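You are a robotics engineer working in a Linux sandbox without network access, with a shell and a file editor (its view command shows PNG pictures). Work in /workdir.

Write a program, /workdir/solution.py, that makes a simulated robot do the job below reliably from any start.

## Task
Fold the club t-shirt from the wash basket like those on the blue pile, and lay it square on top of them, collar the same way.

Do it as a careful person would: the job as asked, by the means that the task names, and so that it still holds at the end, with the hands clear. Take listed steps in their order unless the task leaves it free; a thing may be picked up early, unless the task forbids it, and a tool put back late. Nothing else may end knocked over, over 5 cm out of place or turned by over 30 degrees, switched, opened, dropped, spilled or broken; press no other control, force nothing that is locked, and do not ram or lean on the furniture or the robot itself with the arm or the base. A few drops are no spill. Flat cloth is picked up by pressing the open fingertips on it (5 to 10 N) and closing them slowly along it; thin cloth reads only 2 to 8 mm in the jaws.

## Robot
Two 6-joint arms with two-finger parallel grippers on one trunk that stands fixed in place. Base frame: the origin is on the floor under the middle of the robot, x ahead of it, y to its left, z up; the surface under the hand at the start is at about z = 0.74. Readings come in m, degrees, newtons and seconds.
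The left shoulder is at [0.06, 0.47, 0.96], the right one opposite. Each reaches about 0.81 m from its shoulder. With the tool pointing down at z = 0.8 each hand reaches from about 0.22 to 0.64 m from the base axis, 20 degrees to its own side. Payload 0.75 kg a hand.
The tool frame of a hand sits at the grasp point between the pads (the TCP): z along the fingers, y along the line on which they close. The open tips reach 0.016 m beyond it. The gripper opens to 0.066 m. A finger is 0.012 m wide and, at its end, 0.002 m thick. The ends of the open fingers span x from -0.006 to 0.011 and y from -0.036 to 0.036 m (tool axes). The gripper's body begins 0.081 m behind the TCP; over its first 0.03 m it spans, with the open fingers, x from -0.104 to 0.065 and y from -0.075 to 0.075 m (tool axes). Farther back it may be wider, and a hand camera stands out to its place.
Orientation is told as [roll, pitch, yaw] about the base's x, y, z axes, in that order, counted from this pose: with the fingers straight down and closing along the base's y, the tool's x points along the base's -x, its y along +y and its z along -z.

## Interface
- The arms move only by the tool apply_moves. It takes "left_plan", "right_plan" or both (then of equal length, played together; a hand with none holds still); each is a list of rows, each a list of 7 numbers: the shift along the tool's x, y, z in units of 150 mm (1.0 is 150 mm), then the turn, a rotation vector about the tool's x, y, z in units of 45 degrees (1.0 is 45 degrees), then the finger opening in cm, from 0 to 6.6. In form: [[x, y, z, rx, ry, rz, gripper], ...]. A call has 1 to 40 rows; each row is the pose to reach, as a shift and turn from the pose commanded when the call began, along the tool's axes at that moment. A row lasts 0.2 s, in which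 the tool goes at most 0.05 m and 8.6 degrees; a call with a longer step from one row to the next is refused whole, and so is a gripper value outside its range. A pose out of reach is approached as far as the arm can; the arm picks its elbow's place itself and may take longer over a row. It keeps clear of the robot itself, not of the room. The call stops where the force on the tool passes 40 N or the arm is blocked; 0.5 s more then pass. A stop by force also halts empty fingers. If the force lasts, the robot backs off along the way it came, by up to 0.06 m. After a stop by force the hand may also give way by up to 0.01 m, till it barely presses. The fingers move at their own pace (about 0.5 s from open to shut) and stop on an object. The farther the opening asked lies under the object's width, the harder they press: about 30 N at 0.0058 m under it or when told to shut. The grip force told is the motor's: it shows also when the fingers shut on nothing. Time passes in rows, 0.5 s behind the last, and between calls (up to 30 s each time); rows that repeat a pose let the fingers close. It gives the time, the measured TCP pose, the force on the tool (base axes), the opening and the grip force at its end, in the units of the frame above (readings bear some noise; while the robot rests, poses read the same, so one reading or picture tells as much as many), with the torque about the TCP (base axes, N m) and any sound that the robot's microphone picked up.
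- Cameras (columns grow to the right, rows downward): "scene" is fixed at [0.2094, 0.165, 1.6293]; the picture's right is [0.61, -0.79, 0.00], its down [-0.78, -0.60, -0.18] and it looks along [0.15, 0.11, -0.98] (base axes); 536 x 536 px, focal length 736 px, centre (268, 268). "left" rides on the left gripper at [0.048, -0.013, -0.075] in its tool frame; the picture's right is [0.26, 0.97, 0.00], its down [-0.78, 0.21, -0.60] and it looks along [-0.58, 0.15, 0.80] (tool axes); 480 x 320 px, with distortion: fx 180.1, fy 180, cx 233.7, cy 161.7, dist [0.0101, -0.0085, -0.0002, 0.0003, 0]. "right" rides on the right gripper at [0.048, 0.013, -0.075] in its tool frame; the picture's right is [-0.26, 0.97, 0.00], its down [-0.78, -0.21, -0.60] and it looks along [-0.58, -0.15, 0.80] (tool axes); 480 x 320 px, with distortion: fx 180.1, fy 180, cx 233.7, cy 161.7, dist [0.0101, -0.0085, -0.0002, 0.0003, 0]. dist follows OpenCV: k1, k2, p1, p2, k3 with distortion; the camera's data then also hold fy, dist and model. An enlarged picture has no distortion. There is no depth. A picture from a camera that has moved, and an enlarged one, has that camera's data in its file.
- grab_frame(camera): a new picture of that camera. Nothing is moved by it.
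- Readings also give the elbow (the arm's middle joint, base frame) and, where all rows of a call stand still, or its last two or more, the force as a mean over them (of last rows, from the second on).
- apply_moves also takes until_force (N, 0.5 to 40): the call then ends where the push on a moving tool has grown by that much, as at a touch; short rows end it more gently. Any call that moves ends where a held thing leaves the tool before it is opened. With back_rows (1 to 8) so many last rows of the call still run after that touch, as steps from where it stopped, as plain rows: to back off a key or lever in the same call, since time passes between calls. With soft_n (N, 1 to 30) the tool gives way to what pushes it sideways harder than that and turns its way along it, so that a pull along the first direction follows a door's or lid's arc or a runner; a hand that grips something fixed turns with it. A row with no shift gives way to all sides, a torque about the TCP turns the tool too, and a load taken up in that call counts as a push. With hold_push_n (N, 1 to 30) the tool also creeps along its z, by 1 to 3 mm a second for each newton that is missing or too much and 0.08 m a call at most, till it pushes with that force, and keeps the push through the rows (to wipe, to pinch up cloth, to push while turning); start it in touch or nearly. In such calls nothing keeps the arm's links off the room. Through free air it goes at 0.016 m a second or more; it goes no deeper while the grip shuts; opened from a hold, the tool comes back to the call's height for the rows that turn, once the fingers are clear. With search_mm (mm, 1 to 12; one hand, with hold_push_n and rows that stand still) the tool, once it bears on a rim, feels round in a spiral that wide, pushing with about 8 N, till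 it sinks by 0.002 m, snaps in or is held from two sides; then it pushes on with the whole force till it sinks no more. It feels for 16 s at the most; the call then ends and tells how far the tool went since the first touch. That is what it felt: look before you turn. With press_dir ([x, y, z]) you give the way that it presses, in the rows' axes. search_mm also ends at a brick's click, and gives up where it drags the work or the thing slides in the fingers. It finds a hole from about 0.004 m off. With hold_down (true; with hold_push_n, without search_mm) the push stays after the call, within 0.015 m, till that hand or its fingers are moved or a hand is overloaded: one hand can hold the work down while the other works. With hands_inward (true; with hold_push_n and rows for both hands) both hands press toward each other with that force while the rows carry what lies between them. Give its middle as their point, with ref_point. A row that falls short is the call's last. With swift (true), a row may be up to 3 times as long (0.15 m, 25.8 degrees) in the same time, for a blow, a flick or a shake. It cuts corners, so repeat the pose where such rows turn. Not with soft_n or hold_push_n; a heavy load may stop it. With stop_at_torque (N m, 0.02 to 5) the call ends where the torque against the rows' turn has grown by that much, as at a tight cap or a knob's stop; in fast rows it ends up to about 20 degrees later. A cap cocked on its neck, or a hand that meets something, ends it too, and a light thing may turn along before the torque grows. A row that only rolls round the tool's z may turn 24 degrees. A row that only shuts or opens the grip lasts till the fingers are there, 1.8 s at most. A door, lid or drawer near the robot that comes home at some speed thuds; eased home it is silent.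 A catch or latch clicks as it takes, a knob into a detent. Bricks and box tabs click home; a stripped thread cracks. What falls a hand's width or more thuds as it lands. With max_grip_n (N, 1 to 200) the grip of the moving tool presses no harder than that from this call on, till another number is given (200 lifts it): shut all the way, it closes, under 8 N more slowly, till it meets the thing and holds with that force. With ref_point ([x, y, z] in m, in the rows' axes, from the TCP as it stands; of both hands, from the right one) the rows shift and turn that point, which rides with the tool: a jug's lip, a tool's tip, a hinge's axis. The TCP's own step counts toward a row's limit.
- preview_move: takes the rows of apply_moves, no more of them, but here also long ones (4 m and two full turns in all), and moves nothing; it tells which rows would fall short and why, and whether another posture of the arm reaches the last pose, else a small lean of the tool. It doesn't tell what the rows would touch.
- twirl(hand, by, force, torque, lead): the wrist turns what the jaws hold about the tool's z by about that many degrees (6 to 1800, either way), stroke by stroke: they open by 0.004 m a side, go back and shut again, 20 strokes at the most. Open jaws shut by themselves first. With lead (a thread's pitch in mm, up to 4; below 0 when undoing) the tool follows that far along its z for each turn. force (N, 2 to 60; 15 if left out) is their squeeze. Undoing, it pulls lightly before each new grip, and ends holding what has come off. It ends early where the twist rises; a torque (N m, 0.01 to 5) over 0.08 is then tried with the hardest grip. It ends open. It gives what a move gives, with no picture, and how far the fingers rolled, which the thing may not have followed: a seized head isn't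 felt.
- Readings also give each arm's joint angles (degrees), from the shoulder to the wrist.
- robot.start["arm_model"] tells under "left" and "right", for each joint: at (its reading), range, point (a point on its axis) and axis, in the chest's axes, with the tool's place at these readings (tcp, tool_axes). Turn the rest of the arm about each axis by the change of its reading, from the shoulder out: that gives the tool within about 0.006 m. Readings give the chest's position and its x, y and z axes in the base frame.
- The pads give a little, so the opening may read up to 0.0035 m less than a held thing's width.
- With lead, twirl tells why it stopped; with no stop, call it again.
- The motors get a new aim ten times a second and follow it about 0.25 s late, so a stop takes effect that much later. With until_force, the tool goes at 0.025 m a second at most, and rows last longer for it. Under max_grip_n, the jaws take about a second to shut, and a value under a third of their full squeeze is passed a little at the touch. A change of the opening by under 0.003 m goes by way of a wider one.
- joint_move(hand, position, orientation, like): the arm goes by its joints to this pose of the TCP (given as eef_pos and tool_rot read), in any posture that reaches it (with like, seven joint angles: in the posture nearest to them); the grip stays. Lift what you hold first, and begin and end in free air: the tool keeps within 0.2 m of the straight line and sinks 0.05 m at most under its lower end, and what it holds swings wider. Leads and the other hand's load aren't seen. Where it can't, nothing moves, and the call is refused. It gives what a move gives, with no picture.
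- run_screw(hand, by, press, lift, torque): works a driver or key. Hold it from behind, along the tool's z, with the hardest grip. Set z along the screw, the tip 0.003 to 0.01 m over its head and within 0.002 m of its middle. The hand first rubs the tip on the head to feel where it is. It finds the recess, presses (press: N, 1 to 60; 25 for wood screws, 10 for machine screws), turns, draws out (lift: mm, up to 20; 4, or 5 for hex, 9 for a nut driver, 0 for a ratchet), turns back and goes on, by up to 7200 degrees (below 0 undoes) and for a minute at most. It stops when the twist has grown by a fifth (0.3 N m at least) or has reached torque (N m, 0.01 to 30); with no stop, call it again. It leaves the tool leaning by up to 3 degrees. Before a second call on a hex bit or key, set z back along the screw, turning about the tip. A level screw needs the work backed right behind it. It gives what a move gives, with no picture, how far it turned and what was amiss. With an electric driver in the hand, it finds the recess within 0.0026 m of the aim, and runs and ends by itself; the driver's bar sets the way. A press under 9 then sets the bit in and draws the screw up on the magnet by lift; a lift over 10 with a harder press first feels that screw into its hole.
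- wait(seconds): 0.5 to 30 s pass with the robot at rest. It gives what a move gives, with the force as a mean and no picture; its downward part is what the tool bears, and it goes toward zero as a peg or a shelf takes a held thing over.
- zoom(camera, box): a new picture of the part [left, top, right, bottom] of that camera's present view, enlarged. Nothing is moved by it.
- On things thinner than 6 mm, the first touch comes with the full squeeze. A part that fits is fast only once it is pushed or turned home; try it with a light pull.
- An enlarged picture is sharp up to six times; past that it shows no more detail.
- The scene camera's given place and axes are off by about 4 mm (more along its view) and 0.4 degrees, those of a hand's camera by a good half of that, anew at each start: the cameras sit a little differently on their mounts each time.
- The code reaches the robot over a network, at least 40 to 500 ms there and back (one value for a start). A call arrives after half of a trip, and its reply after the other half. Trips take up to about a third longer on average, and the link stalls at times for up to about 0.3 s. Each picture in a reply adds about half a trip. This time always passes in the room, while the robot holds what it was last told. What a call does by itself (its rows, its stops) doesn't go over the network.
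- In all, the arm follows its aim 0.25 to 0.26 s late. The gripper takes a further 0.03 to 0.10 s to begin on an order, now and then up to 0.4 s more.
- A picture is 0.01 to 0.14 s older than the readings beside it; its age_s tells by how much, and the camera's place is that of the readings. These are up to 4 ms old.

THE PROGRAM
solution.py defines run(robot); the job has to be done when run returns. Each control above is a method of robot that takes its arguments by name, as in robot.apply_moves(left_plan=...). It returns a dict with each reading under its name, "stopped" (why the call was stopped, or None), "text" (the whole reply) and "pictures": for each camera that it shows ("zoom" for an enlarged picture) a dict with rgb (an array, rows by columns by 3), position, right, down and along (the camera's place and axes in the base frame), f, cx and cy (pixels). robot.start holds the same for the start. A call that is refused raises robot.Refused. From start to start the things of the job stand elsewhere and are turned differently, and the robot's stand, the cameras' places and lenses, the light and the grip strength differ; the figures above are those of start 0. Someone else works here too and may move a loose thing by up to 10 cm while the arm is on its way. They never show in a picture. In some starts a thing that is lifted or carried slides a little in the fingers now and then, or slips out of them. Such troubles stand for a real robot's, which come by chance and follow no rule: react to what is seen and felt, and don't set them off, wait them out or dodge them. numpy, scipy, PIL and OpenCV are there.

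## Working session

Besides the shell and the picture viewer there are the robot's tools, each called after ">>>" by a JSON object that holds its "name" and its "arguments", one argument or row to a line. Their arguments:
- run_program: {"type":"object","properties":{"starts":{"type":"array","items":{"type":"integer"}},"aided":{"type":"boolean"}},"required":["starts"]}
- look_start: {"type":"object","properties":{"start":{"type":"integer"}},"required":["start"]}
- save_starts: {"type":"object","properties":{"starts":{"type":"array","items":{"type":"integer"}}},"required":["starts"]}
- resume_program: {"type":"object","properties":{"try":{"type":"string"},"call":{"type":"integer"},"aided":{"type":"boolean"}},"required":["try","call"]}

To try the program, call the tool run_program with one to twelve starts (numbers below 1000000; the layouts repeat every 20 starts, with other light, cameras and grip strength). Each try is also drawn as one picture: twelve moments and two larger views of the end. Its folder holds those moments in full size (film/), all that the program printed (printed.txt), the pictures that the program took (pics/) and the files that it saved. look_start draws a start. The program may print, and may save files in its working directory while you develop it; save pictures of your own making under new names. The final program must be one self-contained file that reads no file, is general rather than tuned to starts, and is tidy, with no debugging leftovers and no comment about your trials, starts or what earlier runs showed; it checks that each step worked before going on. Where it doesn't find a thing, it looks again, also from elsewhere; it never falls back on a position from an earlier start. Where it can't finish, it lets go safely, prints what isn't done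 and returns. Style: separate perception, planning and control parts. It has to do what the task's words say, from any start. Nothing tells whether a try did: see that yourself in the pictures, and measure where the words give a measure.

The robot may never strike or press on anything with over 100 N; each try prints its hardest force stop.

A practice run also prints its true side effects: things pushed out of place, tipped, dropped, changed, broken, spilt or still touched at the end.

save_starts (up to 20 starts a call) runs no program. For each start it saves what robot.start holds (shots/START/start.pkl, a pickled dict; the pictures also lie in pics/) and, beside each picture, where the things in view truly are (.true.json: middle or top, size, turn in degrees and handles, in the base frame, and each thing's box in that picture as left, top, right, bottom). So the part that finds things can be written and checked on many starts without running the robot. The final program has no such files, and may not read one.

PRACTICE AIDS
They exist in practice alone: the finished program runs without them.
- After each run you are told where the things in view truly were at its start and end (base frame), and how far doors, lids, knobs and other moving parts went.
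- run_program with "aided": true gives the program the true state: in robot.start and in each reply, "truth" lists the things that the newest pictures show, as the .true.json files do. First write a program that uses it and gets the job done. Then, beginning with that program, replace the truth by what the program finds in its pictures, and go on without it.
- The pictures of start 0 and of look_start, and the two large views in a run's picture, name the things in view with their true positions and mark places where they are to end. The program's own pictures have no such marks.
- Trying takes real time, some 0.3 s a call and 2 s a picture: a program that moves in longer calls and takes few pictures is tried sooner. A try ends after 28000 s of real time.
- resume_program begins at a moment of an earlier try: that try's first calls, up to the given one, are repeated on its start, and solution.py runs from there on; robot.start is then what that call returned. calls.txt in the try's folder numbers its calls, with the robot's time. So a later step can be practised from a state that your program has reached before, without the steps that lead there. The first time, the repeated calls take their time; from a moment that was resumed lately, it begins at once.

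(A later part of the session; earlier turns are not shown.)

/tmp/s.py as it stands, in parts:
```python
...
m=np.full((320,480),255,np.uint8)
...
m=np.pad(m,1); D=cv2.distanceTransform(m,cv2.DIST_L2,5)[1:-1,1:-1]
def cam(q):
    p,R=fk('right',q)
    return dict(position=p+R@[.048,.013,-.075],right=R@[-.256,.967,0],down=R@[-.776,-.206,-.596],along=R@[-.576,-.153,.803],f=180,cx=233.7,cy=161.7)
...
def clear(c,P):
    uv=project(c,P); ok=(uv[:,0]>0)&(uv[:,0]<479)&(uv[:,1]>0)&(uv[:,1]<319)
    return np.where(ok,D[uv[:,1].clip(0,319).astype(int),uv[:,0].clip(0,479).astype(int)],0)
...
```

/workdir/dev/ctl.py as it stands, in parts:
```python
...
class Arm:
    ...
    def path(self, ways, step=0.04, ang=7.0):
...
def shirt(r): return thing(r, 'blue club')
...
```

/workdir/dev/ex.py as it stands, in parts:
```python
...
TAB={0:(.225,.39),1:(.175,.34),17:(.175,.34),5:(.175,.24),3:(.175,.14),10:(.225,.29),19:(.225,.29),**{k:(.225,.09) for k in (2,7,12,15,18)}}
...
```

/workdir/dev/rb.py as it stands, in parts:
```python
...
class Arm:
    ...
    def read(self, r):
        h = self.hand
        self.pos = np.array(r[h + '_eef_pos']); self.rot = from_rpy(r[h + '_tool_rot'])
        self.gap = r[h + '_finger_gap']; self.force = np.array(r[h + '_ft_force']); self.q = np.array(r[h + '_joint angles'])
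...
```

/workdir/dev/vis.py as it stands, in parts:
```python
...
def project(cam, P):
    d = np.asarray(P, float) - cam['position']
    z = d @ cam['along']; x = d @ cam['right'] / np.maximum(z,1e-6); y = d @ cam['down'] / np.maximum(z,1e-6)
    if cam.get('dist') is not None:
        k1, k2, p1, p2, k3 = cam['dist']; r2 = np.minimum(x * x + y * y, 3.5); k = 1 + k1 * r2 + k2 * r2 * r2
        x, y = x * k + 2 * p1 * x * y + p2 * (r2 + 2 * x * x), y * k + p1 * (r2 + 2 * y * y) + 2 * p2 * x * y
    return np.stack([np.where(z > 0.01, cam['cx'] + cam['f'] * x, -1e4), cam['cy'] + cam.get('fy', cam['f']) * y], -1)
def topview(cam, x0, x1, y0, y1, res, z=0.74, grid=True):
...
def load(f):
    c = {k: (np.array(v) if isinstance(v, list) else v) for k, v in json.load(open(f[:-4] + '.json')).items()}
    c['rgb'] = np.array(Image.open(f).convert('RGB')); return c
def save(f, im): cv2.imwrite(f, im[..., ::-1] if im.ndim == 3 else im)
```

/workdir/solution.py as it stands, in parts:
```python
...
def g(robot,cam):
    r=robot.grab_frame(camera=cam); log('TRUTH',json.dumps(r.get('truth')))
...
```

```bash
mkdir -p /workdir/src && cd /workdir/src && cat > a_geometry.py <<'E'
"""Fold the t-shirt from the wash basket and lay it on the pile.

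The basket is slid aside and the shirt is drawn out, spread face up, folded in
thirds and in half with both hands, and dragged onto the pile; the basket goes
back to its place. The file has five parts: geometry, perception, planning,
control and the job itself.
"""
from dataclasses import dataclass
from typing import NamedTuple

import cv2
import numpy as np
from scipy import ndimage
from scipy.optimize import least_squares
from scipy.spatial import cKDTree
from scipy.spatial.transform import Rotation

# =============================================================================
# Geometry (metres and degrees; heights count from the table top)
# =============================================================================

TABLE_Z = 0.74
UP = np.array([0.0, 0.0, 1.0])
TOOL_DOWN = np.diag([-1.0, 1.0, -1.0])


class Setback(Exception):
    """A step did not work out; the job looks again and carries on from there."""


def length(v):
    return np.linalg.norm(v, axis=-1)


def unit(v):
    v = np.asarray(v, float)
    return v / np.maximum(length(v), 1e-9)[..., None]


def heading(degrees):
    return np.array([np.cos(np.radians(degrees)), np.sin(np.radians(degrees))])


def bearing(v):
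    return float(np.degrees(np.arctan2(v[1], v[0])))


def wrap(degrees, period=360):
    return (degrees + period / 2) % period - period / 2


def at(xy, height):
    return np.array([xy[0], xy[1], TABLE_Z + height])


def turn(axis, degrees):
    return cv2.Rodrigues(unit(axis) * np.radians(degrees))[0]


def pointing(yaw, tilt=0.0):
    """Tool axes with the fingers leaning toward `yaw` and closing square to it."""
    return turn(UP, yaw) @ turn([0, -1, 0], tilt) @ TOOL_DOWN


def angle_between(a, b):
    return np.degrees(np.arccos(np.clip((np.sum(a * b) - 1) / 2, -1, 1)))


class Place(NamedTuple):
    """A point on the table with a direction: own x along it, own y to its left."""
    xy: np.ndarray
    yaw: float

    @property
    def axes(self):
        return np.array([heading(self.yaw), heading(self.yaw + 90)])

    def to_table(self, points):
        return self.xy + np.asarray(points) @ self.axes

    def to_own(self, points):
        return (np.asarray(points) - self.xy) @ self.axes.T

    def shifted(self, x, y=0.0):
        return Place(self.to_table([x, y]), self.yaw)
E
cat > b_perception.py <<'E'
# =============================================================================
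# Perception
# =============================================================================

CLOTH_BLUE = 0.125
BASKET_SIZE = np.array([0.23, 0.25])
BASKET_HEIGHT = 0.06

# Outlines of the two fingers in the right hand's camera, as slopes of rays, by opening in cm.
FINGER_OUTLINES = {
    3.4: np.array([
        [(-2, 0.06), (-0.69, 0.06), (-0.23, -0.19), (-0.18, -0.11), (-0.35, 1), (-2, 1)],
        [(2, -0.34), (0.76, -0.29), (0.12, -0.29), (0.13, -0.20), (0.60, 1), (2, 1)]]),
    6.6: np.array([
        [(-2, 0.42), (-0.88, 0.18), (-0.33, -0.14), (-0.28, -0.08), (-0.46, 1), (-2, 1)],
        [(2, -0.28), (0.92, -0.30), (0.31, -0.31), (0.32, -0.20), (0.98, 1), (2, 1)]]),
}


@dataclass
class Table:
    """Where the table's edges are; None for one that has not been seen yet."""
    near: float = None
    left: float = None
    far: float = None
    right: float = None


# For each edge: the axis it bounds, and which way along that axis the table lies.
TABLE_SIDES = {'near': (0, 1), 'left': (1, -1), 'far': (0, -1), 'right': (1, 1)}


class Patch:
    """A rectangle of the table plane in square cells; arrays over it are indexed [x, y]."""

    def __init__(self, low, high, cell):
        self.low, self.cell = np.array(low, float), cell
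        ticks = [np.arange(a, b, cell) for a, b in zip(low, high)]
        self.xy = np.stack(np.meshgrid(*ticks, indexing='ij'), -1)

    @classmethod
    def around(cls, xy, radius, cell):
        return cls(xy - radius, xy + radius + cell / 2, cell)

    def sample(self, image, xy):
        index = np.moveaxis((np.atleast_2d(xy) - self.low) / self.cell, -1, 0)
        return ndimage.map_coordinates(np.asarray(image, np.float32), index, order=1)

    def disc(self, radius):
        size = 2 * round(radius / self.cell) + 1
        return cv2.getStructuringElement(cv2.MORPH_ELLIPSE, (size, size))

    def morph(self, mask, operation, radius):
        return cv2.morphologyEx(mask.astype(np.uint8), operation, self.disc(radius)) > 0

    def blur(self, image, sigma):
        return cv2.GaussianBlur(np.asarray(image, np.float32), (0, 0), sigma / self.cell)


def blueness(colour):
    return (colour[..., 2] - colour[..., 0]) / (colour[..., 2] + colour[..., 0] + 0.2)


def redness(colour):
    return (colour[..., 0] - colour[..., 1]) / (colour[..., 0] + colour[..., 1] + 0.2)


class View:
    """A picture and its camera. Colours are scaled so that the bare table is white."""

    def __init__(self, picture, hand=None, opening=None):
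        self.position = np.array(picture['position'], float)
        self.axes = np.column_stack([picture[k] for k in ('right', 'down', 'along')])
        self.focal = np.array([picture['f'], picture.get('fy', picture['f'])])
        self.centre = np.array([picture['cx'], picture['cy']]) - 0.5
        self.radial = np.array(picture.get('dist', (0, 0))[:2])
        rgb = np.asarray(picture['rgb'], np.float32)
        self.free = self._past_fingers(rgb.shape[:2], hand, opening)
        plain = rgb[(self.free > 0) & (rgb[..., 2] < 1.15 * rgb[..., 0] + 5)]
        if len(plain) < 200:
            raise Setback('a camera is covered')
        self.colour = rgb / plain[plain[:, 2] >= np.percentile(plain[:, 2], 80)].mean(0)

    def _past_fingers(self, shape, hand, opening):
        free = np.full(shape, 255, np.uint8)
        if hand is None:
            return free
        (narrow, inner), (wide, outer) = FINGER_OUTLINES.items()
        outlines = inner + (outer - inner) * (opening - narrow) / (wide - narrow)
        for outline in outlines * [1 if hand == 'right' else -1, 1]:
            cv2.fillPoly(free, [np.int32(self.centre + self.focal * outline)], 0)
        return cv2.erode(free, np.ones((round(0.11 * self.focal[0]),) * 2, np.uint8))

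    def pixels(self, xy, height=0.0):
        points = np.concatenate([xy, np.full(xy.shape[:-1] + (1,), TABLE_Z + height)], -1)
        rays = (points - self.position) @ self.axes
        slopes = rays[..., :2] / np.maximum(rays[..., 2:], 1e-3)
        square = np.minimum(np.sum(slopes ** 2, -1, keepdims=True), 3.5)
        slopes = slopes * (1 + square * (self.radial[0] + square * self.radial[1]))
        return np.clip(self.centre + self.focal * slopes, -9999, 9999).astype(np.float32)

    def top(self, patch, height=0.0):
        """The patch as seen from above at that height: its colours, and where it is in sight."""
        pixels = self.pixels(patch.xy, height)
        colour = cv2.remap(self.colour, pixels, None, cv2.INTER_LINEAR,
                           borderMode=cv2.BORDER_REPLICATE)
        return colour, cv2.remap(self.free, pixels, None, cv2.INTER_LINEAR) == 255


def edge_points(view, side, low, high):
    """Points along the table's edge on that side, sought between `low` and `high`."""
    axis, inward = TABLE_SIDES[side]
    corners = np.array([[0.1, -1.3], [0.95, 0.6]])
    corners[:, axis] = low, high
    patch = Patch(*corners, 0.004)
    colour, seen = view.top(patch)
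    if side != 'right':
        seen &= blueness(colour) < 1.5 * CLOTH_BLUE
    light = patch.blur(colour[..., 0], 0.004)
    step = inward * (np.roll(light, -2, axis) - np.roll(light, 2, axis))
    step *= patch.morph(seen, cv2.MORPH_ERODE, 0.016) & (np.roll(light, -4 * inward, axis) > 0.55)
    step, xy = np.moveaxis(step, axis, 0)[4:-4], np.moveaxis(patch.xy, axis, 0)[4:-4]
    rows, columns = np.indices(step.shape)
    lines = []
    for slope in np.arange(-0.16, 0.161, 0.008):
        sheared = rows + np.round(slope * (columns - columns.mean())).astype(int)
        votes = np.clip(step[sheared % len(step), columns], 0, 0.25).sum(1)
        lines.append((votes.max(), sheared[votes.argmax()]))
    line = max(lines, key=lambda entry: entry[0])[1]
    band = np.clip(line + np.arange(-3, 4)[:, None], 0, len(step) - 1), columns[:7]
    strength = step[band].max(0)
    weight = np.maximum(step[band] - 0.5 * strength, 0)[..., None] + 1e-9
    points = ((weight * xy[band]).sum(0) / weight.sum(0))[strength > 0.12]
    return points if len(points) >= 18 else points[:0]


def find_table(view):
    """The near and left edges of the table in the fixed camera's view."""
    near, left = edge_points(view, 'near', 0.05, 0.45), edge_points(view, 'left', -0.2, 0.7)
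    if not len(near) or not len(left):
        raise Setback("the table's edges are not in sight")
    return Table(near=np.median(near[:, 0]), left=np.median(left[:, 1]))


def register(view, table):
    """Turn a hand camera's axes so that the table's edges run true, and note new edges."""
    unknown = {'far': (table.near + 0.4, table.near + 0.8),
               'right': (table.left - 1.5, table.left - 1.0)}
    edges = {}
    for side in TABLE_SIDES:
        known = getattr(table, side)
        bounds = unknown[side] if known is None else (known - 0.15, known + 0.15)
        points = edge_points(view, side, *bounds)
        if len(points):
            edges[side] = np.array([at(xy, 0) for xy in points]) - view.position
    if 'near' not in edges or len(edges) < 2:
        raise Setback("the table's edges are not in sight")

    def levels(rotation, side):
        rays = edges[side] @ cv2.Rodrigues(rotation)[0].T
        axis = TABLE_SIDES[side][0]
        return view.position[axis] + rays[:, axis] * (TABLE_Z - view.position[2]) / rays[:, 2]

    def misfit(rotation):
        parts = [0.03 * rotation]
        for side in edges:
            level, known = levels(rotation, side), getattr(table, side)
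            parts.append(level - (level.mean() if known is None or side == 'far' else known))
        return np.concatenate(parts)

    rotation = least_squares(misfit, np.zeros(3), loss='soft_l1', f_scale=0.002).x
    rotation = least_squares(misfit, rotation, loss='cauchy', f_scale=0.004).x
    view.axes = cv2.Rodrigues(rotation)[0] @ view.axes
    log('register', np.degrees(rotation).round(1), {s: (len(edges[s]), round(float(np.median(levels(rotation, s))), 3), round(float(np.std(levels(rotation, s))), 3)) for s in edges})  #DBG
    for side in edges:
        if getattr(table, side) is None:
            setattr(table, side, np.median(levels(rotation, side)))
    return view


def basket_rim():
    """Points along the middle of the basket's rim, in the basket's own axes."""
    radius = 0.028
    core = BASKET_SIZE / 2 - 0.004 - radius
    outer = np.array([heading(a) for a in range(0, 360, 4)])
    outer /= np.abs(outer / (core + radius)).max(1, keepdims=True)
    inner = np.clip(outer, -core, core)
    return inner + radius * unit(outer - inner)


def find_basket(view, near_xy, within=0.13):
    """The basket's place from its bright rim. Its own x points away from the robot."""
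    patch = Patch.around(np.asarray(near_xy), within + 0.171, 0.003)
    colour, seen = view.top(patch, BASKET_HEIGHT)
    light = patch.blur(colour[..., 1] + colour[..., 2], 0.002) / 2
    ridge = cv2.morphologyEx(light, cv2.MORPH_TOPHAT, patch.disc(0.012))
    ridge = np.minimum(ridge / 0.1, 1) * seen * (light > 0.55) * (blueness(colour) < CLOTH_BLUE)
    ridge, rim, fits = patch.blur(ridge, 0.002), basket_rim(), []
    for yaw in range(-90, 90, 2):
        stamp = np.zeros((115, 115), np.float32)
        cells = np.round(Place(np.zeros(2), yaw).to_table(rim) / patch.cell).astype(int) + 57
        stamp[tuple(cells.T)] = 1 / len(rim)
        scores = cv2.matchTemplate(ridge, stamp, cv2.TM_CCORR)
        i, j = np.unravel_index(scores.argmax(), scores.shape)
        fits.append((scores[i, j], Place(patch.xy[i + 57, j + 57], yaw)))
    score, place = max(fits, key=lambda fit: fit[0])
    log('basket', round(float(score), 2), place)  #DBG
    return place if score > 0.25 else None
E
cat > ../dev/t1.py <<'E'
import sys,glob,json,time; sys.path.insert(0,'/workdir/dev')
import vis
def log(*a): print('   ',*a)
for f in ('a_geometry','b_perception'): exec(open(f'/workdir/src/{f}.py').read())
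np.set_printoptions(precision=3,suppress=True,linewidth=200)
for d in sorted(glob.glob('/workdir/runs/04[56]_*')):
    n=int(d[-3:])%20; T={t['name'][:4]:t for t in json.load(open(f'/workdir/shots/{n}/pics/000_scene.true.json'))['things']}
    v=View(vis.load(d+'/pics/002_scene.png')); t0=time.time(); tab=find_table(v); b=T['wash']
    p=find_basket(v,np.array(b['centre'][:2])+0.03)
    print(n,round(tab.near,3),round(tab.left,3),p.xy-b['centre'][:2],p.yaw-90-b['yaw'],round(time.time()-t0,2))
    for k in ('009','003'):
        v=View(vis.load(d+f'/pics/{k}_right.png'))
        cv2.fillPoly(v.free,[np.array([(228,108),(290,130),(365,122),(470,320),(20,320),(30,190),(140,160)])],0)
        try:
            register(v,tab); p=find_basket(v,np.array(b['centre'][:2])+0.03)
            if p: print('      ',p.xy-b['centre'][:2],p.yaw-90-b['yaw'])
        except Setback as e: print('      ',e)
E
python3 ../dev/t1.py 2>&1 | cut -c1-200 | head -90
```

```text
    basket 0.61 Place(xy=array([0.415, 0.212]), yaw=80)
0 0.228 0.399 [-0.004 -0.01 ] 89.0 0.28
    register [ 2.9 -1.6  1. ] {'near': (136, 0.228, 0.0), 'left': (20, 0.399, 0.002), 'far': (97, 0.821, 0.001), 'right': (82, -0.793, 0.002)}
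    basket 0.39 Place(xy=array([0.418, 0.206]), yaw=80)
       [-0.001 -0.016] 89.0
       the table's edges are not in sight
    basket 0.57 Place(xy=array([0.43 , 0.142]), yaw=66)
1 0.191 0.35 [-0.007 -0.01 ] 91.0 0.17
    register [0.7 0.3 4.3] {'near': (139, 0.191, 0.001), 'far': (105, 0.8, 0.001), 'right': (81, -0.858, 0.001)}
    basket 0.25 Place(xy=array([0.442, 0.142]), yaw=64)
       [ 0.005 -0.01 ] 89.0
    register [1.4 7.6 3.5] {'near': (22, 0.192, 0.003), 'left': (33, 0.362, 0.017), 'far': (132, 0.666, 0.002), 'right': (100, -0.859, 0.005)}
    basket 0.51 Place(xy=array([0.358, 0.13 ]), yaw=58)
       [-0.079 -0.022] 83.0
    basket 0.51 Place(xy=array([ 0.467, -0.111]), yaw=-74)
2 0.236 0.094 [ 0.011 -0.013] -89.0 0.17
    register [-3.2 -0.7  2.6] {'near': (97, 0.236, 0.001), 'left': (39, 0.094, 0.002), 'far': (121, 0.847, 0.002), 'right': (87, -1.111, 0.002)}
    basket 0.41 Place(xy=array([ 0.458, -0.102]), yaw=16)
       [ 0.002 -0.004] 1.0
    register [-2.2  2.3  2.5] {'near': (92, 0.236, 0.001), 'left': (83, 0.093, 0.007), 'far': (57, 0.845, 0.002), 'right': (54, -1.11, 0.002)}
    basket 0.56 Place(xy=array([ 0.455, -0.102]), yaw=14)
       [-0.001 -0.004] -1.0
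    basket 0.56 Place(xy=array([ 0.425, -0.121]), yaw=64)
3 0.184 0.134 [-0.004 -0.022] 91.0 0.17
    register [ 0.6 -2.2 -1.9] {'near': (80, 0.184, 0.001), 'left': (66, 0.134, 0.002), 'far': (152, 0.776, 0.001), 'right': (90, -1.061, 0.002)}
    basket 0.46 Place(xy=array([ 0.419, -0.115]), yaw=62)
       [-0.01  -0.016] 89.0
    register [-2.3 -2.  -1.7] {'near': (53, 0.185, 0.003), 'left': (71, 0.132, 0.001), 'far': (175, 0.784, 0.001), 'right': (81, -1.053, 0.001)}
    basket 0.45 Place(xy=array([ 0.443, -0.106]), yaw=-28)
       [ 0.014 -0.007] -1.0
    basket 0.61 Place(xy=array([ 0.416, -0.028]), yaw=70)
4 0.186 0.196 [-0.001 -0.013] 92.0 0.18
    register [ 3.7  1.1 -0.8] {'near': (87, 0.186, 0.001), 'left': (53, 0.195, 0.001), 'far': (100, 0.784, 0.002), 'right': (79, -0.996, 0.002)}
    basket 0.44 Place(xy=array([ 0.413, -0.013]), yaw=-22)
       [-0.004  0.002] 0.0
    register [ 3.3 -3.  -0.9] {'near': (48, 0.184, 0.002), 'left': (68, 0.197, 0.001), 'far': (166, 0.788, 0.001), 'right': (83, -0.998, 0.002)}
    basket 0.38 Place(xy=array([ 0.428, -0.013]), yaw=-22)
       [0.011 0.002] 0.0
    basket 0.57 Place(xy=array([0.401, 0.011]), yaw=80)
5 0.188 0.25 [-0.001 -0.007] 91.0 0.19
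    register [-1.8 -0.3 -4.6] {'near': (119, 0.188, 0.001), 'left': (47, 0.25, 0.002), 'far': (97, 0.806, 0.002), 'right': (95, -0.968, 0.002)}
    basket 0.47 Place(xy=array([0.407, 0.011]), yaw=80)
       [ 0.005 -0.007] 91.0
    register [-0.8  0.7 -4.9] {'near': (54, 0.189, 0.002), 'left': (36, 0.242, 0.001), 'far': (152, 0.804, 0.001), 'right': (80, -0.967, 0.001)}
    basket 0.34 Place(xy=array([0.419, 0.005]), yaw=-10)
       [ 0.017 -0.013] 1.0
    basket 0.62 Place(xy=array([ 0.423, -0.085]), yaw=-70)
6 0.227 0.15 [ 0.002 -0.007] -91.0 0.17
    register [ 0.9  1.7 -3.1] {'near': (94, 0.227, 0.001), 'left': (42, 0.15, 0.001), 'far': (53, 0.838, 0.002), 'right': (84, -1.06, 0.001)}
    basket 0.41 Place(xy=array([ 0.417, -0.079]), yaw=20)
       [-0.004 -0.001] -1.0
    register [ 2.4  0.1 -3.2] {'near': (97, 0.227, 0.002), 'left': (87, 0.149, 0.001), 'far': (133, 0.835, 0.002), 'right': (53, -1.059, 0.002)}
    basket 0.34 Place(xy=array([ 0.429, -0.073]), yaw=22)
       [0.008 0.005] 1.0
    basket 0.54 Place(xy=array([ 0.429, -0.102]), yaw=74)
7 0.228 0.087 [-0.001 -0.019] 90.0 0.18
    register [ 3.1  0.5 -1.4] {'near': (69, 0.228, 0.002), 'left': (58, 0.087, 0.005), 'far': (79, 0.823, 0.002), 'right': (68, -1.115, 0.002)}
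    basket 0.58 Place(xy=array([ 0.42, -0.09]), yaw=-16)
       [-0.01  -0.007] 0.0
    register [ 1.6 -2.8 -1. ] {'near': (97, 0.229, 0.001), 'left': (84, 0.086, 0.005), 'far': (132, 0.825, 0.002), 'right': (58, -1.106, 0.002)}
    basket 0.53 Place(xy=array([ 0.435, -0.087]), yaw=-16)
       [ 0.005 -0.004] 0.0
    basket 0.64 Place(xy=array([0.452, 0.108]), yaw=-70)
8 0.19 0.342 [ 0.011 -0.013] -89.0 0.18
    register [-0.8 -1.  -0.1] {'near': (141, 0.19, 0.001), 'left': (25, 0.342, 0.002), 'far': (97, 0.804, 0.001), 'right': (76, -0.87, 0.002)}
    basket 0.35 Place(xy=array([0.446, 0.114]), yaw=20)
       [ 0.005 -0.007] 1.0
    register [-1.3  7.4 -1.2] {'near': (19, 0.191, 0.002), 'left': (31, 0.297, 0.005), 'far': (153, 0.67, 0.002), 'right': (102, -0.869, 0.005)}
    basket 0.4 Place(xy=array([0.374, 0.081]), yaw=12)
       [-0.067 -0.04 ] -7.0
    basket 0.47 Place(xy=array([0.435, 0.025]), yaw=16)
9 0.181 0.235 [-0.01  -0.004] 1.0 0.19
    register [-1.8 -2.5  0.2] {'near': (117, 0.181, 0.001), 'left': (47, 0.235, 0.001), 'far': (130, 0.773, 0.001), 'right': (66, -0.951, 0.002)}
    basket 0.45 Place(xy=array([0.435, 0.022]), yaw=14)
       [-0.01  -0.007] -1.0
    register [-3.5  0.6  0.2] {'near': (31, 0.18, 0.003), 'left': (38, 0.235, 0.002), 'far': (143, 0.776, 0.002), 'right': (92, -0.951, 0.001)}
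    basket 0.44 Place(xy=array([0.45 , 0.019]), yaw=16)
       [ 0.005 -0.01 ] 1.0
    basket 0.62 Place(xy=array([0.455, 0.095]), yaw=80)
10 0.234 0.294 [ 0.002 -0.013] 90.0 0.17
Traceback (most recent call last):
  File "/workdir/src/../dev/t1.py", line 12, in <module>
    v=View(vis.load(d+f'/pics/{k}_right.png'))
           ~~~~~~~~^^^^^^^^^^^^^^^^^^^^^^^^^^
  File "/workdir/dev/vis.py", line 24, in load
    c = {k: (np.array(v) if isinstance(v, list) else v) for k, v in json.load(open(f[:-4] + '.json')).items()}
                                                                              ~~~~^^^^^^^^^^^^^^^^^^
FileNotFoundError: [Errno 2] No such file or directory: '/workdir/runs/045_start110/pics/009_right.json'
```

```bash
cd /workdir && cat > /tmp/b.py <<'E'
import sys,glob,json,time; sys.path.insert(0,'/workdir/dev')
import vis
def log(*a): pass
for f in ('a_geometry','b_perception'): exec(open(f'/workdir/src/{f}.py').read())
ims=[]
for d in sorted(glob.glob('/workdir/runs/04[56]_*'))[:8]:
    n=int(d[-3:])%20; T={t['name'][:4]:t for t in json.load(open(f'/workdir/shots/{n}/pics/000_scene.true.json'))['things']}
    v=View(vis.load(sorted(glob.glob(d+'/pics/*_scene.png'))[-1])); b=T['wash']; print(b['size'],b['foot_top_z'])
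    P=Patch.around(np.zeros(2),0.17,0.001); P.xy=Place(np.array(b['centre'][:2]),b['yaw']+90).to_table(P.xy)
    c=(v.top(P,0.06)[0]*200).clip(0,255).astype(np.uint8)
    for p in basket_rim(): c[int(p[0]*1000+170),int(p[1]*1000+170)]=(255,0,0)
    ims.append(c[::-1,::-1])
vis.save('/workdir/pics/m.png',np.vstack([np.hstack(ims[:4]),np.hstack(ims[4:])]))
E
python3 /tmp/b.py
```

```text
[0.25, 0.23, 0.06] [0.74, 0.8]
[0.25, 0.23, 0.06] [0.74, 0.8]
[0.25, 0.23, 0.06] [0.74, 0.8]
[0.25, 0.23, 0.06] [0.74, 0.8]
[0.25, 0.23, 0.06] [0.74, 0.8]
[0.25, 0.23, 0.06] [0.74, 0.8]
[0.25, 0.23, 0.06] [0.74, 0.8]
[0.25, 0.23, 0.06] [0.74, 0.8]
```

View /workdir/pics/m.png

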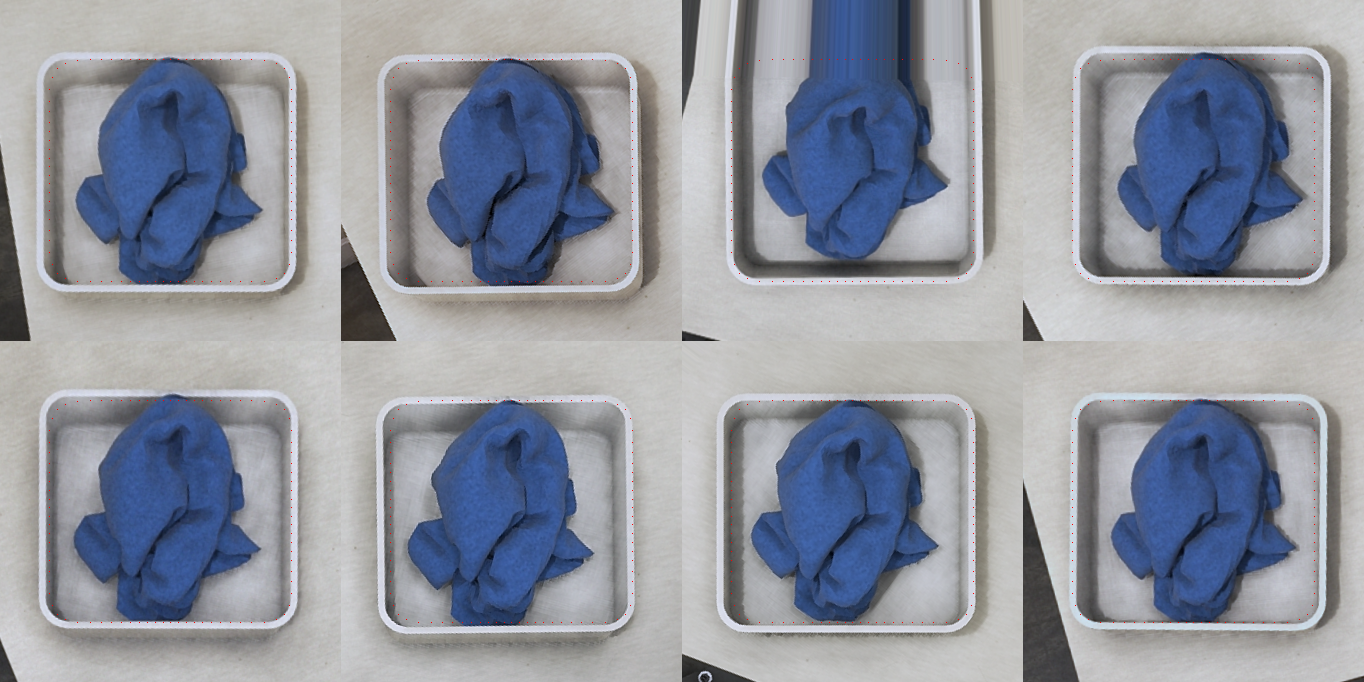

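```bash
cd /workdir/src && python3 - <<'E'
s=open('b_perception.py').read()
s=s.replace("core = BASKET_SIZE / 2 - 0.004 - radius","core = BASKET_SIZE / 2 - radius").replace("range(-90, 90, 2)","range(-46, 47, 2)")
s=s.replace("if 'near' not in edges or len(edges) < 2:","if len(edges.get('near', ())) < 40 or len(edges) < 2:")
s+='''

class Outline(NamedTuple):
    """Points along the edge of a shape, with the directions that point out of it."""
    points: np.ndarray
    normals: np.ndarray

    @classmethod
    def of_polygon(cls, corners, spacing=0.008):
        """The corners go round anticlockwise."""
        ring = np.vstack([corners, corners[:1]])
        run = np.concatenate([[0], np.cumsum(length(np.diff(ring, axis=0)))])
        marks = np.linspace(0, run[-1], round(run[-1] / spacing), endpoint=False)
        points = np.column_stack([np.interp(marks, run, column) for column in ring.T])
        along = unit(np.roll(points, -1, 0) - np.roll(points, 1, 0))
        return cls(points, along[:, ::-1] * [1, -1])

    def part(self, keep):
        return Outline(self.points[keep], self.normals[keep])


# The cut of the shirt. Its own origin is the neck, and x runs from the hem to the collar.
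HALF_SHIRT = np.array([
    (0.0, 0.0), (0.003, 0.03), (0.013, 0.051), (-0.002, 0.066), (-0.029, 0.135), (-0.058, 0.19),
    (-0.097, 0.244), (-0.182, 0.196), (-0.171, 0.158), (-0.37, 0.154), (-0.422, 0.159)])
SHIRT_CORNERS = np.vstack([HALF_SHIRT, HALF_SHIRT[:0:-1] * [1, -1]])
SHIRT = Outline.of_polygon(SHIRT_CORNERS)
HEM_X, HEM_Y = HALF_SHIRT[-1]
COLLAR_X = HALF_SHIRT[:, 0].max()
EMBLEM = np.array([-0.098, 0.0])


def folded_outline(long, wide):
    """The outline of a shirt folded to that size, collar showing."""
    top = HALF_SHIRT[:7]
    shoulder = (np.interp(wide / 2, top[:, 1], top[:, 0]), wide / 2)
    half = np.vstack([top[top[:, 1] < wide / 2], shoulder, (COLLAR_X - long, wide / 2)])
    return Outline.of_polygon(np.vstack([half, half[:0:-1] * [1, -1]]))


def cloth_cover(view, patch, heights=(0.004,)):
    """Where cloth, bare table and the red of the emblem show.

    Given the heights of a thick thing's bottom and top, the cloth is its footprint.
    """
    tops = [view.top(patch, height) for height in heights]
    cloth = np.ones(patch.xy.shape[:2], bool)
    bare = ~cloth
    for colour, seen in tops:
        red = seen & (redness(colour) > 0.25)
        dyed = patch.morph(seen & (blueness(colour) > CLOTH_BLUE) | red, cv2.MORPH_OPEN, 0.003)
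        printed = patch.morph(red, cv2.MORPH_DILATE, 0.04) & patch.morph(dyed, cv2.MORPH_CLOSE, 0.03)
        dyed = ndimage.binary_fill_holes(dyed | printed)
        dark = patch.morph(~dyed & (colour[..., 0] < 0.3), cv2.MORPH_OPEN, 0.006)
        cloth &= dyed
        bare |= seen & ~dyed & ~dark
    return cloth, bare, red & cloth


class Cloth:
    """One piece of cloth as it lies on the table."""

    def __init__(self, patch, mask, bare, red):
        self.patch, self.mask = patch, mask
        self.cells = patch.xy[mask]
        self.centre = self.cells.mean(0)
        self.area = len(self.cells) * patch.cell ** 2
        print_cells = patch.xy[red & mask]
        self.emblem_area = len(print_cells) * patch.cell ** 2
        self.emblem = print_cells.mean(0) if self.emblem_area > 3e-4 else None
        rings = cv2.findContours(mask.astype(np.uint8), cv2.RETR_EXTERNAL, cv2.CHAIN_APPROX_NONE)[0]
        ring = patch.low + patch.cell * max(rings, key=len)[:, 0, ::-1]
        edge = Outline.of_polygon(ndimage.gaussian_filter1d(ring, 1.2, axis=0, mode='wrap'), 0.004)
        edge = Outline(edge.points + edge.normals * patch.cell / 2, edge.normals)
        in_sight = patch.sample(bare | mask, edge.points + 0.006 * edge.normals) > 0.5
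        self.hidden_edge = 0.004 * np.sum(~in_sight)
        self.edge = edge.part(in_sight) if in_sight.sum() > 20 else edge
        self._tree = cKDTree(np.hstack([self.edge.points, 0.02 * self.edge.normals]))

    def covers(self, xy):
        return self.patch.sample(self.mask, xy) > 0.5

    def gaps(self, outline, place):
        """How far each point of the outline is from a like-facing bit of edge, and from which."""
        return self._tree.query(np.hstack([place.to_table(outline.points),
                                           0.02 * outline.normals @ place.axes]))

    def snap(self, outline, place, reaches=(0.025, 0.02, 0.015, 0.012, 0.01, 0.008)):
        """The place near the given one at which the outline lies best on the cloth's edge."""
        for reach in reaches:
            gaps, nearest = self.gaps(outline, place)
            weight = 1 / (1 + (gaps / reach) ** 2) ** 2
            points, normals = place.to_table(outline.points), self.edge.normals[nearest]
            pivot = weight @ points / weight.sum()
            swing = np.sum((points - pivot) * normals[:, ::-1] * [1, -1], 1)
            design = np.column_stack([normals, swing / 0.1])
            errors = np.sum((self.edge.points[nearest] - points) * normals, 1)
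            step = np.linalg.solve(design.T * weight @ design + 0.2 * np.eye(3),
                                   design.T * weight @ errors)
            motion = Place(pivot + step[:2], np.degrees(step[2] / 0.1))
            place = Place(motion.to_table(place.xy - pivot), wrap(place.yaw + motion.yaw))
        return place

    def agreement(self, outline, place, tolerance=0.01):
        return np.exp(-0.5 * (self.gaps(outline, place)[0] / tolerance) ** 2)

    def candidates(self, outline, count=30):
        """Places at which much of the outline runs along the cloth's edge."""
        votes_patch, found = Patch.around(self.centre, 0.5, 0.01), []
        size = len(votes_patch.xy)
        for yaw in range(-180, 180, 5):
            axes = Place(np.zeros(2), yaw).axes
            own, seen = np.nonzero(outline.normals @ axes @ self.edge.normals.T > 0.95)
            origins = self.edge.points[seen] - (outline.points @ axes)[own]
            cells = np.round((origins - votes_patch.low) / votes_patch.cell).astype(int)
            cells = cells[((cells >= 0) & (cells < size)).all(1)]
            votes = np.bincount(cells @ [size, 1], minlength=size * size).reshape(size, size)
            votes = votes_patch.blur(votes, 0.009)
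            for _ in range(2):
                i, j = np.unravel_index(votes.argmax(), votes.shape)
                found.append((votes[i, j], Place(votes_patch.xy[i, j], yaw)))
                votes[max(i - 4, 0):i + 5, max(j - 4, 0):j + 5] = 0
        found.sort(key=lambda entry: -entry[0])
        return [self.snap(outline, place) for _, place in found[:count]]

    def tip(self, direction, near=None, within=0.07):
        """The point of the edge that stands out farthest that way, if need be near a given point."""
        points = self.edge.points
        if near is not None:
            distance = length(points - near)
            points = points[distance <= max(within, distance.min())]
        return points[np.argmax(points @ direction)]

    def inward(self, tip):
        """The direction from a tip into the cloth behind it."""
        return unit(self.cells[length(self.cells - tip) < 0.06].mean(0) - tip)


def find_cloths(view, table, heights=(0.004,), besides=None):
    """The pieces of cloth on the table, the largest first, leaving out the place `besides`."""
    right = table.left - 1.1 if table.right is None else table.right + 0.015
    patch = Patch((table.near - 0.08, right), (table.near + 0.64, table.left + 0.08), 0.0025)
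    cloth, bare, red = cloth_cover(view, patch, heights)
    beyond = (patch.xy[..., 0] < table.near + 0.005) | (patch.xy[..., 1] > table.left - 0.005)
    bare |= beyond & view.top(patch)[1] & ~cloth
    if besides is not None:
        cloth &= ~besides.holds(patch.xy, 0.025)
    labels, count = ndimage.label(cloth)
    areas = np.bincount(labels.ravel())[1:] * patch.cell ** 2
    return [Cloth(patch, labels == k + 1, bare, red) for k in np.argsort(-areas) if areas[k] > 0.008]


def within_shirt(own_points, margin=0.0):
    ring = SHIRT_CORNERS.astype(np.float32)
    return np.array([cv2.pointPolygonTest(ring, tuple(p), True) for p in own_points.tolist()]) > -margin


class Lie:
    """The flat shirt laid over the cloth, and which of its parts show where they should."""

    def __init__(self, cloth, place):
        self.cloth, self.place = cloth, place
        self.agreement = cloth.agreement(SHIRT, place)
        self.spill = 1 - within_shirt(place.to_own(cloth.cells[::61]), 0.015).mean()
        self.face_up = cloth.emblem is not None and \\
            length(place.to_own(cloth.emblem) - EMBLEM) < 0.04
        telling = 1 + (SHIRT.points[:, 0] > -0.19)
        self.score = np.average(self.agreement, weights=telling) - self.spill
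        if cloth.emblem_area > 1e-3:
            self.score += 0.1 if self.face_up else -0.1

    def shows(self, x_range, y_range):
        """How well the stretch of the shirt's edge within these own coordinates is seen."""
        x, y = SHIRT.points.T
        keep = (min(x_range) <= x) & (x <= max(x_range)) & (min(y_range) <= y) & (y <= max(y_range))
        return self.agreement[keep].mean()

    def collar(self):
        return self.shows((-0.02, 0.02), (-0.06, 0.06))

    def shoulder(self, side):
        return self.shows((-0.06, 0.02), (0.055 * side, 0.15 * side))

    def sleeve(self, side):
        return self.shows((-0.19, 0), (0.16 * side, 0.3 * side))

    def flank(self, side):
        return self.shows((-0.41, -0.25), (0.14 * side, 0.2 * side))

    def hem(self, side):
        return self.shows((-0.45, -0.418), (0, 0.155 * side))


def read_lie(cloth):
    return max((Lie(cloth, place) for place in cloth.candidates(SHIRT)), key=lambda lie: lie.score)
'''
open('b_perception.py','w').write(s)
E
cat > z_debug.py <<'E'
import time as _time
_dbg = {'file': None, 'n': 0}
np.set_printoptions(precision=3, suppress=True, linewidth=250, legacy='1.25')
def log(*a):
    if _dbg['file'] is None: _dbg['file'] = open('log.txt', 'w')
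    print(*a, file=_dbg['file'], flush=True)
def lie_text(l):
    f = lambda g: f'{g(-1):.1f}/{g(1):.1f}'
    return f'sc {l.score:.2f} sp {l.spill:.2f} yaw {l.place.yaw:.0f} up {int(l.face_up)} A {l.cloth.area:.3f}|co {l.collar():.1f} sh {f(l.shoulder)} sl {f(l.sleeve)}|fl {f(l.flank)} he {f(l.hem)}'
def draw(view, patch, cloth=None, shapes=(), marks=(), text='', h=0.004):
    c, seen = view.top(patch, h)
    im = np.ascontiguousarray((215 * np.clip(c, 0, 1.2) ** 0.8 * (0.45 + 0.55 * seen[..., None])).clip(0, 255).astype(np.uint8)[::-1, ::-1])
    px = lambda p: (int(round(im.shape[1] - 1 - (p[1] - patch.low[1]) / patch.cell)), int(round(im.shape[0] - 1 - (p[0] - patch.low[0]) / patch.cell)))
    if cloth is not None:
        for p in cloth.edge.points: cv2.circle(im, px(p), 0, (0, 255, 0), -1)
    for s in shapes:
        for p in s: cv2.circle(im, px(p), 1, (255, 0, 0), -1)
    for k, p in enumerate(marks): cv2.circle(im, px(p), 4, ((255, 255, 0), (255, 0, 255))[k % 2], 2)
    for k, t in enumerate(text.split('|')):
        cv2.putText(im, t, (2, 11 + 12 * k), 0, 0.38, (255, 255, 255), 3); cv2.putText(im, t, (2, 11 + 12 * k), 0, 0.38, (0, 0, 0), 1)
    return im
def show(name, *a, **k):
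    _dbg['n'] += 1
    cv2.imwrite(f"d{_dbg['n']:03d}_{name}.png", draw(*a, **k)[..., ::-1])
WORK = Patch((0.15, -0.6), (0.8, 0.2), 0.0025)
E
cat > ../dev/t2.py <<'E'
import sys,glob,json,time; sys.path.insert(0,'/workdir/dev')
import vis
from ex import TAB
for f in ('a_geometry','b_perception','z_debug'): exec(open(f'/workdir/src/{f}.py').read())
def log(*a): pass
ims=[]
for f in sorted(glob.glob('/workdir/runs/016_*/pics/0[1-9]?_right.png'))+['/workdir/runs/018_start12/pics/090_right.png']:
    n=int(f.split('_start')[1].split('/')[0]); tab=Table(TAB[n][0]+.005,TAB[n][1])
    v=View(vis.load(f)); cv2.fillPoly(v.free,[np.array([(228,112),(290,135),(365,128),(470,320),(20,320),(30,195),(140,168)])],0)
    t0=time.time()
    try: register(v,tab)
    except Setback as e: print(f,e)
    t1=time.time(); c=find_cloths(v,tab)[0]; t2=time.time(); l=read_lie(c); t3=time.time()
    ims.append(draw(v,WORK,c,[l.place.to_table(SHIRT.points)],text=f'{n} {f[-13:-10]} '+lie_text(l)))
    if c.emblem is not None: print(n,f[-13:-10],l.place.to_own(c.emblem),c.emblem_area)
print(t1-t0,t2-t1,t3-t2)
while len(ims)%5: ims.append(ims[0]*0)
vis.save('/workdir/pics/m.png',np.vstack([np.hstack(ims[i:i+5]) for i in range(0,len(ims),5)]))
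E
python3 ../dev/t2.py
```

```text
12 057 [-0.086 -0.001] 0.0015500000000000002
2 042 [-0.087  0.002] 0.00171875
3 056 [-0.092 -0.   ] 0.00179375
5 043 [-0.098 -0.003] 0.0020125
/workdir/runs/016_start7/pics/064_right.png the table's edges are not in sight
0.07883548736572266 0.049468040466308594 0.09189748764038086
```

View /workdir/pics/m.png

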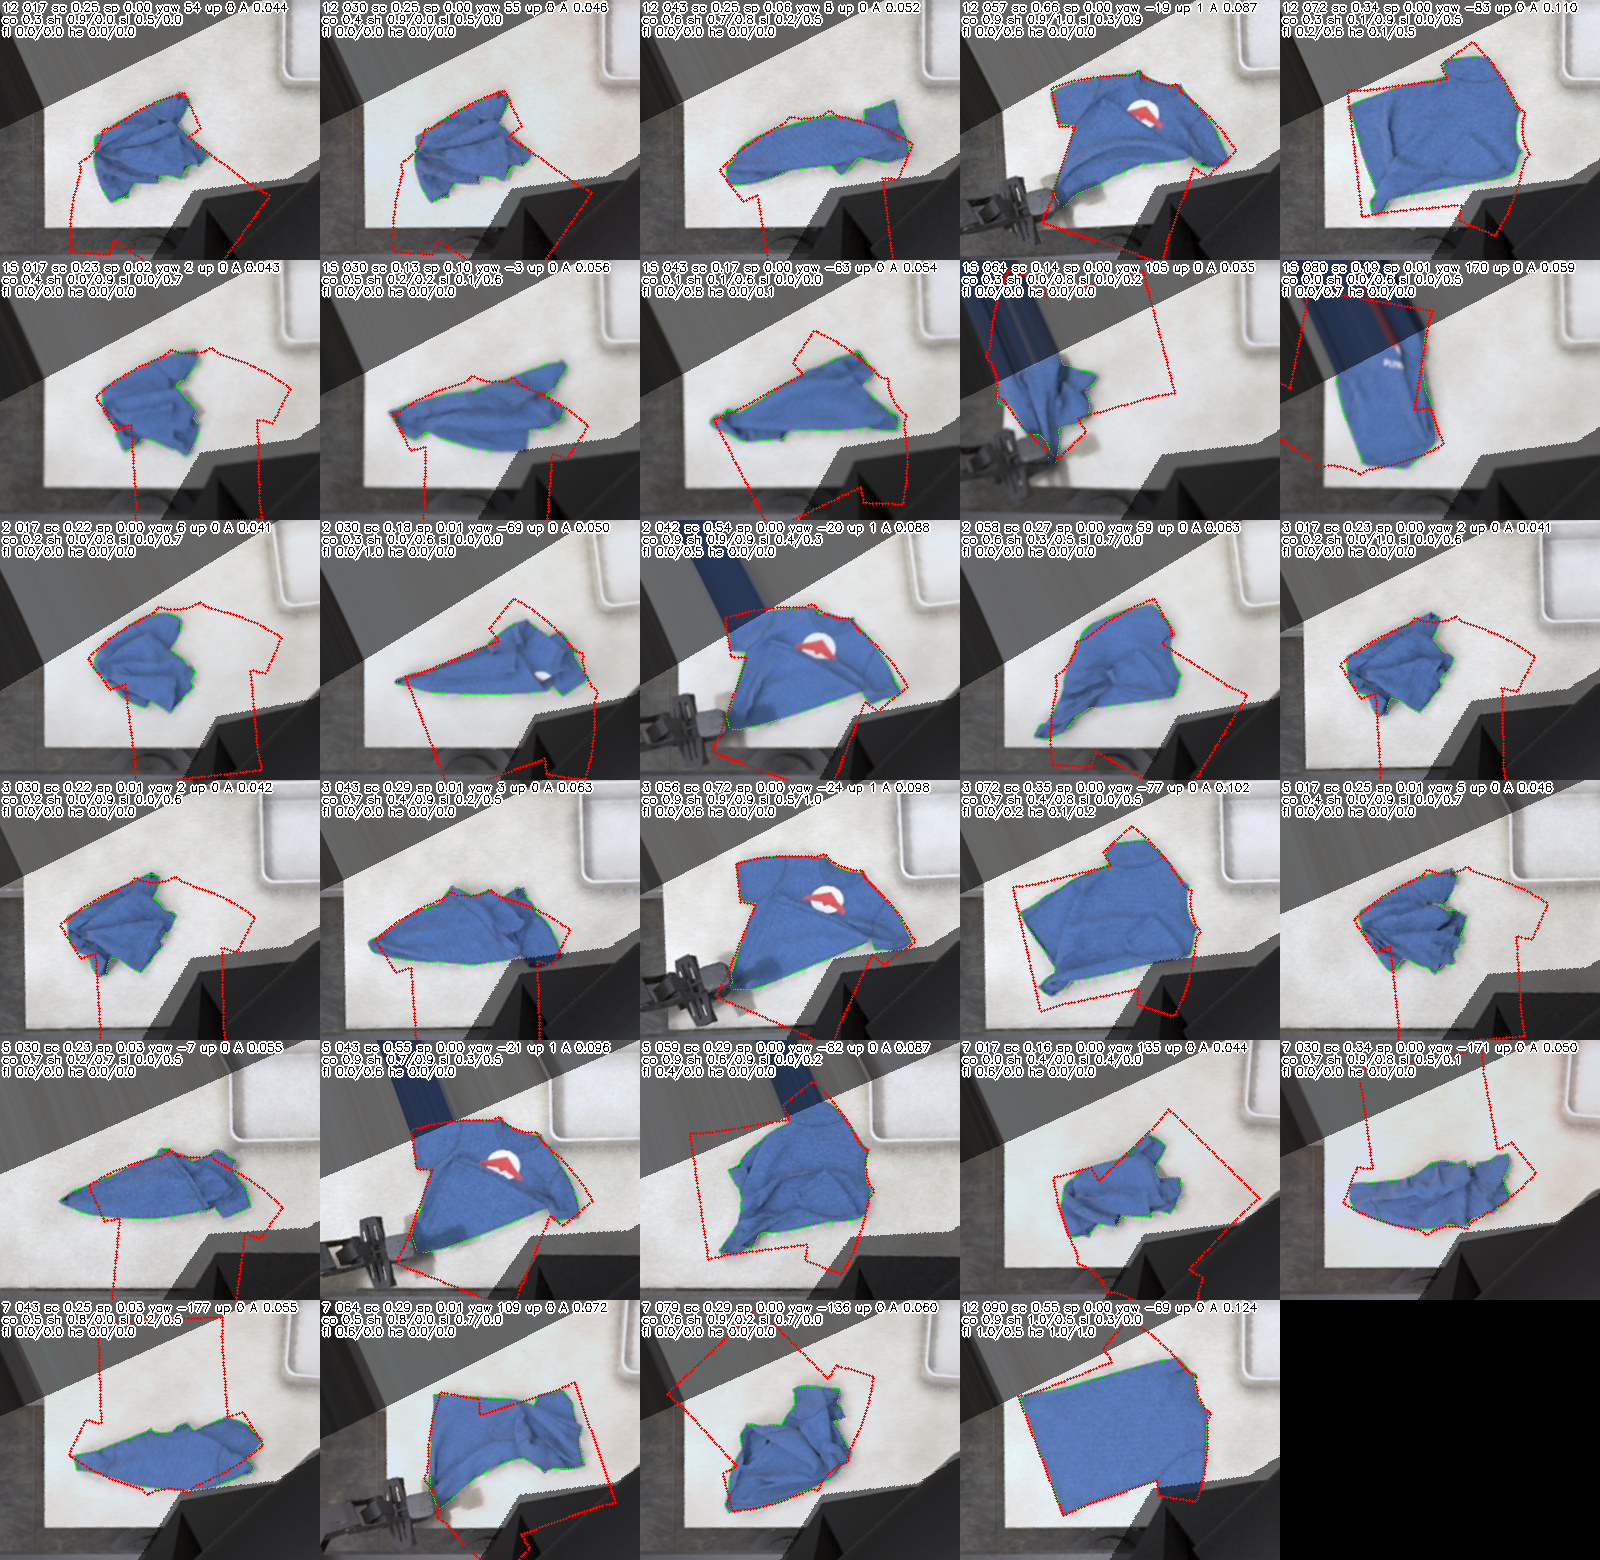

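```bash
cd /workdir && python3 - <<'E'
src=open('/tmp/s.py').read().split('def score')[0]
exec(src)
from scipy.optimize import differential_evolution as de
def grid(x0,x1,y0,y1):
    X,Y=np.meshgrid(np.arange(x0,x1,.04),np.arange(y0,y1,.04)); return np.stack([X.ravel(),Y.ravel(),X.ravel()*0+.74],1)
piles=[(.433,-.588),(.383,-.738),(.433,-.888)]
def q_of(x,p): return [x[0]+x[5]*(p[1]+.74)*100,x[1],0,x[2],0,x[3],x[4]]
def score(x):
    s=0
    for p in piles:
        c=cam(q_of(x,p)); P=grid(p[0]-.21,p[0]+.38,p[1]-.14,p[1]+.17); d=P-c['position']; obl=np.degrees(np.arctan2(np.hypot(d[:,0],d[:,1]),-d[:,2]))
        s+=-(np.minimum(clear(c,P),25).mean()/25)+0.004*obl.mean()-0.3*np.minimum(clear(c,grid(p[0]+.15,p[0]+.38,-.74,-.48)),25).mean()/25-0.3*np.minimum(clear(c,grid(p[0]-.2,p[0]+.1,p[1]+.1,p[1]+.36)),25).mean()/25
    return s
ims=[]
for q6 in ((100,170),(-170,-100)):
    r=de(score,[(-90,30),(-30,30),(32,90),(30,120),q6,(0,3)],seed=1,maxiter=60,tol=1e-4,polish=False); print(r.x.round(1),r.fun)
    row=[]
    for p in piles:
        c=cam(q_of(r.x,p)); print(c['position'].round(2)); c['rgb']=np.dstack([np.minimum(D*8,255).astype(np.uint8)]*3); row.append(topview(c,0.1,0.9,-1.15,0.45,0.004))
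    ims.append(np.hstack(row))
row=[]
for q in ([72,-18,0,32,0,104,145],[78,-20,0,32,0,107,141],[40,-18,0,32,0,98,168]):
    c=cam(q); print(c['position'].round(2)); c['rgb']=np.dstack([np.minimum(D*8,255).astype(np.uint8)]*3); row.append(topview(c,0.1,0.9,-1.15,0.45,0.004))
ims.append(np.hstack(row))
save('/workdir/pics/m.png',np.vstack(ims))
E
```

```text
[ -6.5 -23.5  32.3  96.8 163.1   0.9] -4.420220270375124
[ 0.17 -0.45  1.57]
[ 0.17 -0.48  1.57]
[ 0.17 -0.51  1.57]
[ -89.7  -25.2   32.7  117.7 -150.9    0.7] -4.332051535770266
[ 0.04 -0.56  1.51]
[ 0.03 -0.56  1.51]
[ 0.01 -0.55  1.51]
[ 0.1  -0.3   1.54]
[ 0.07 -0.32  1.54]
[ 0.19 -0.36  1.55]
```

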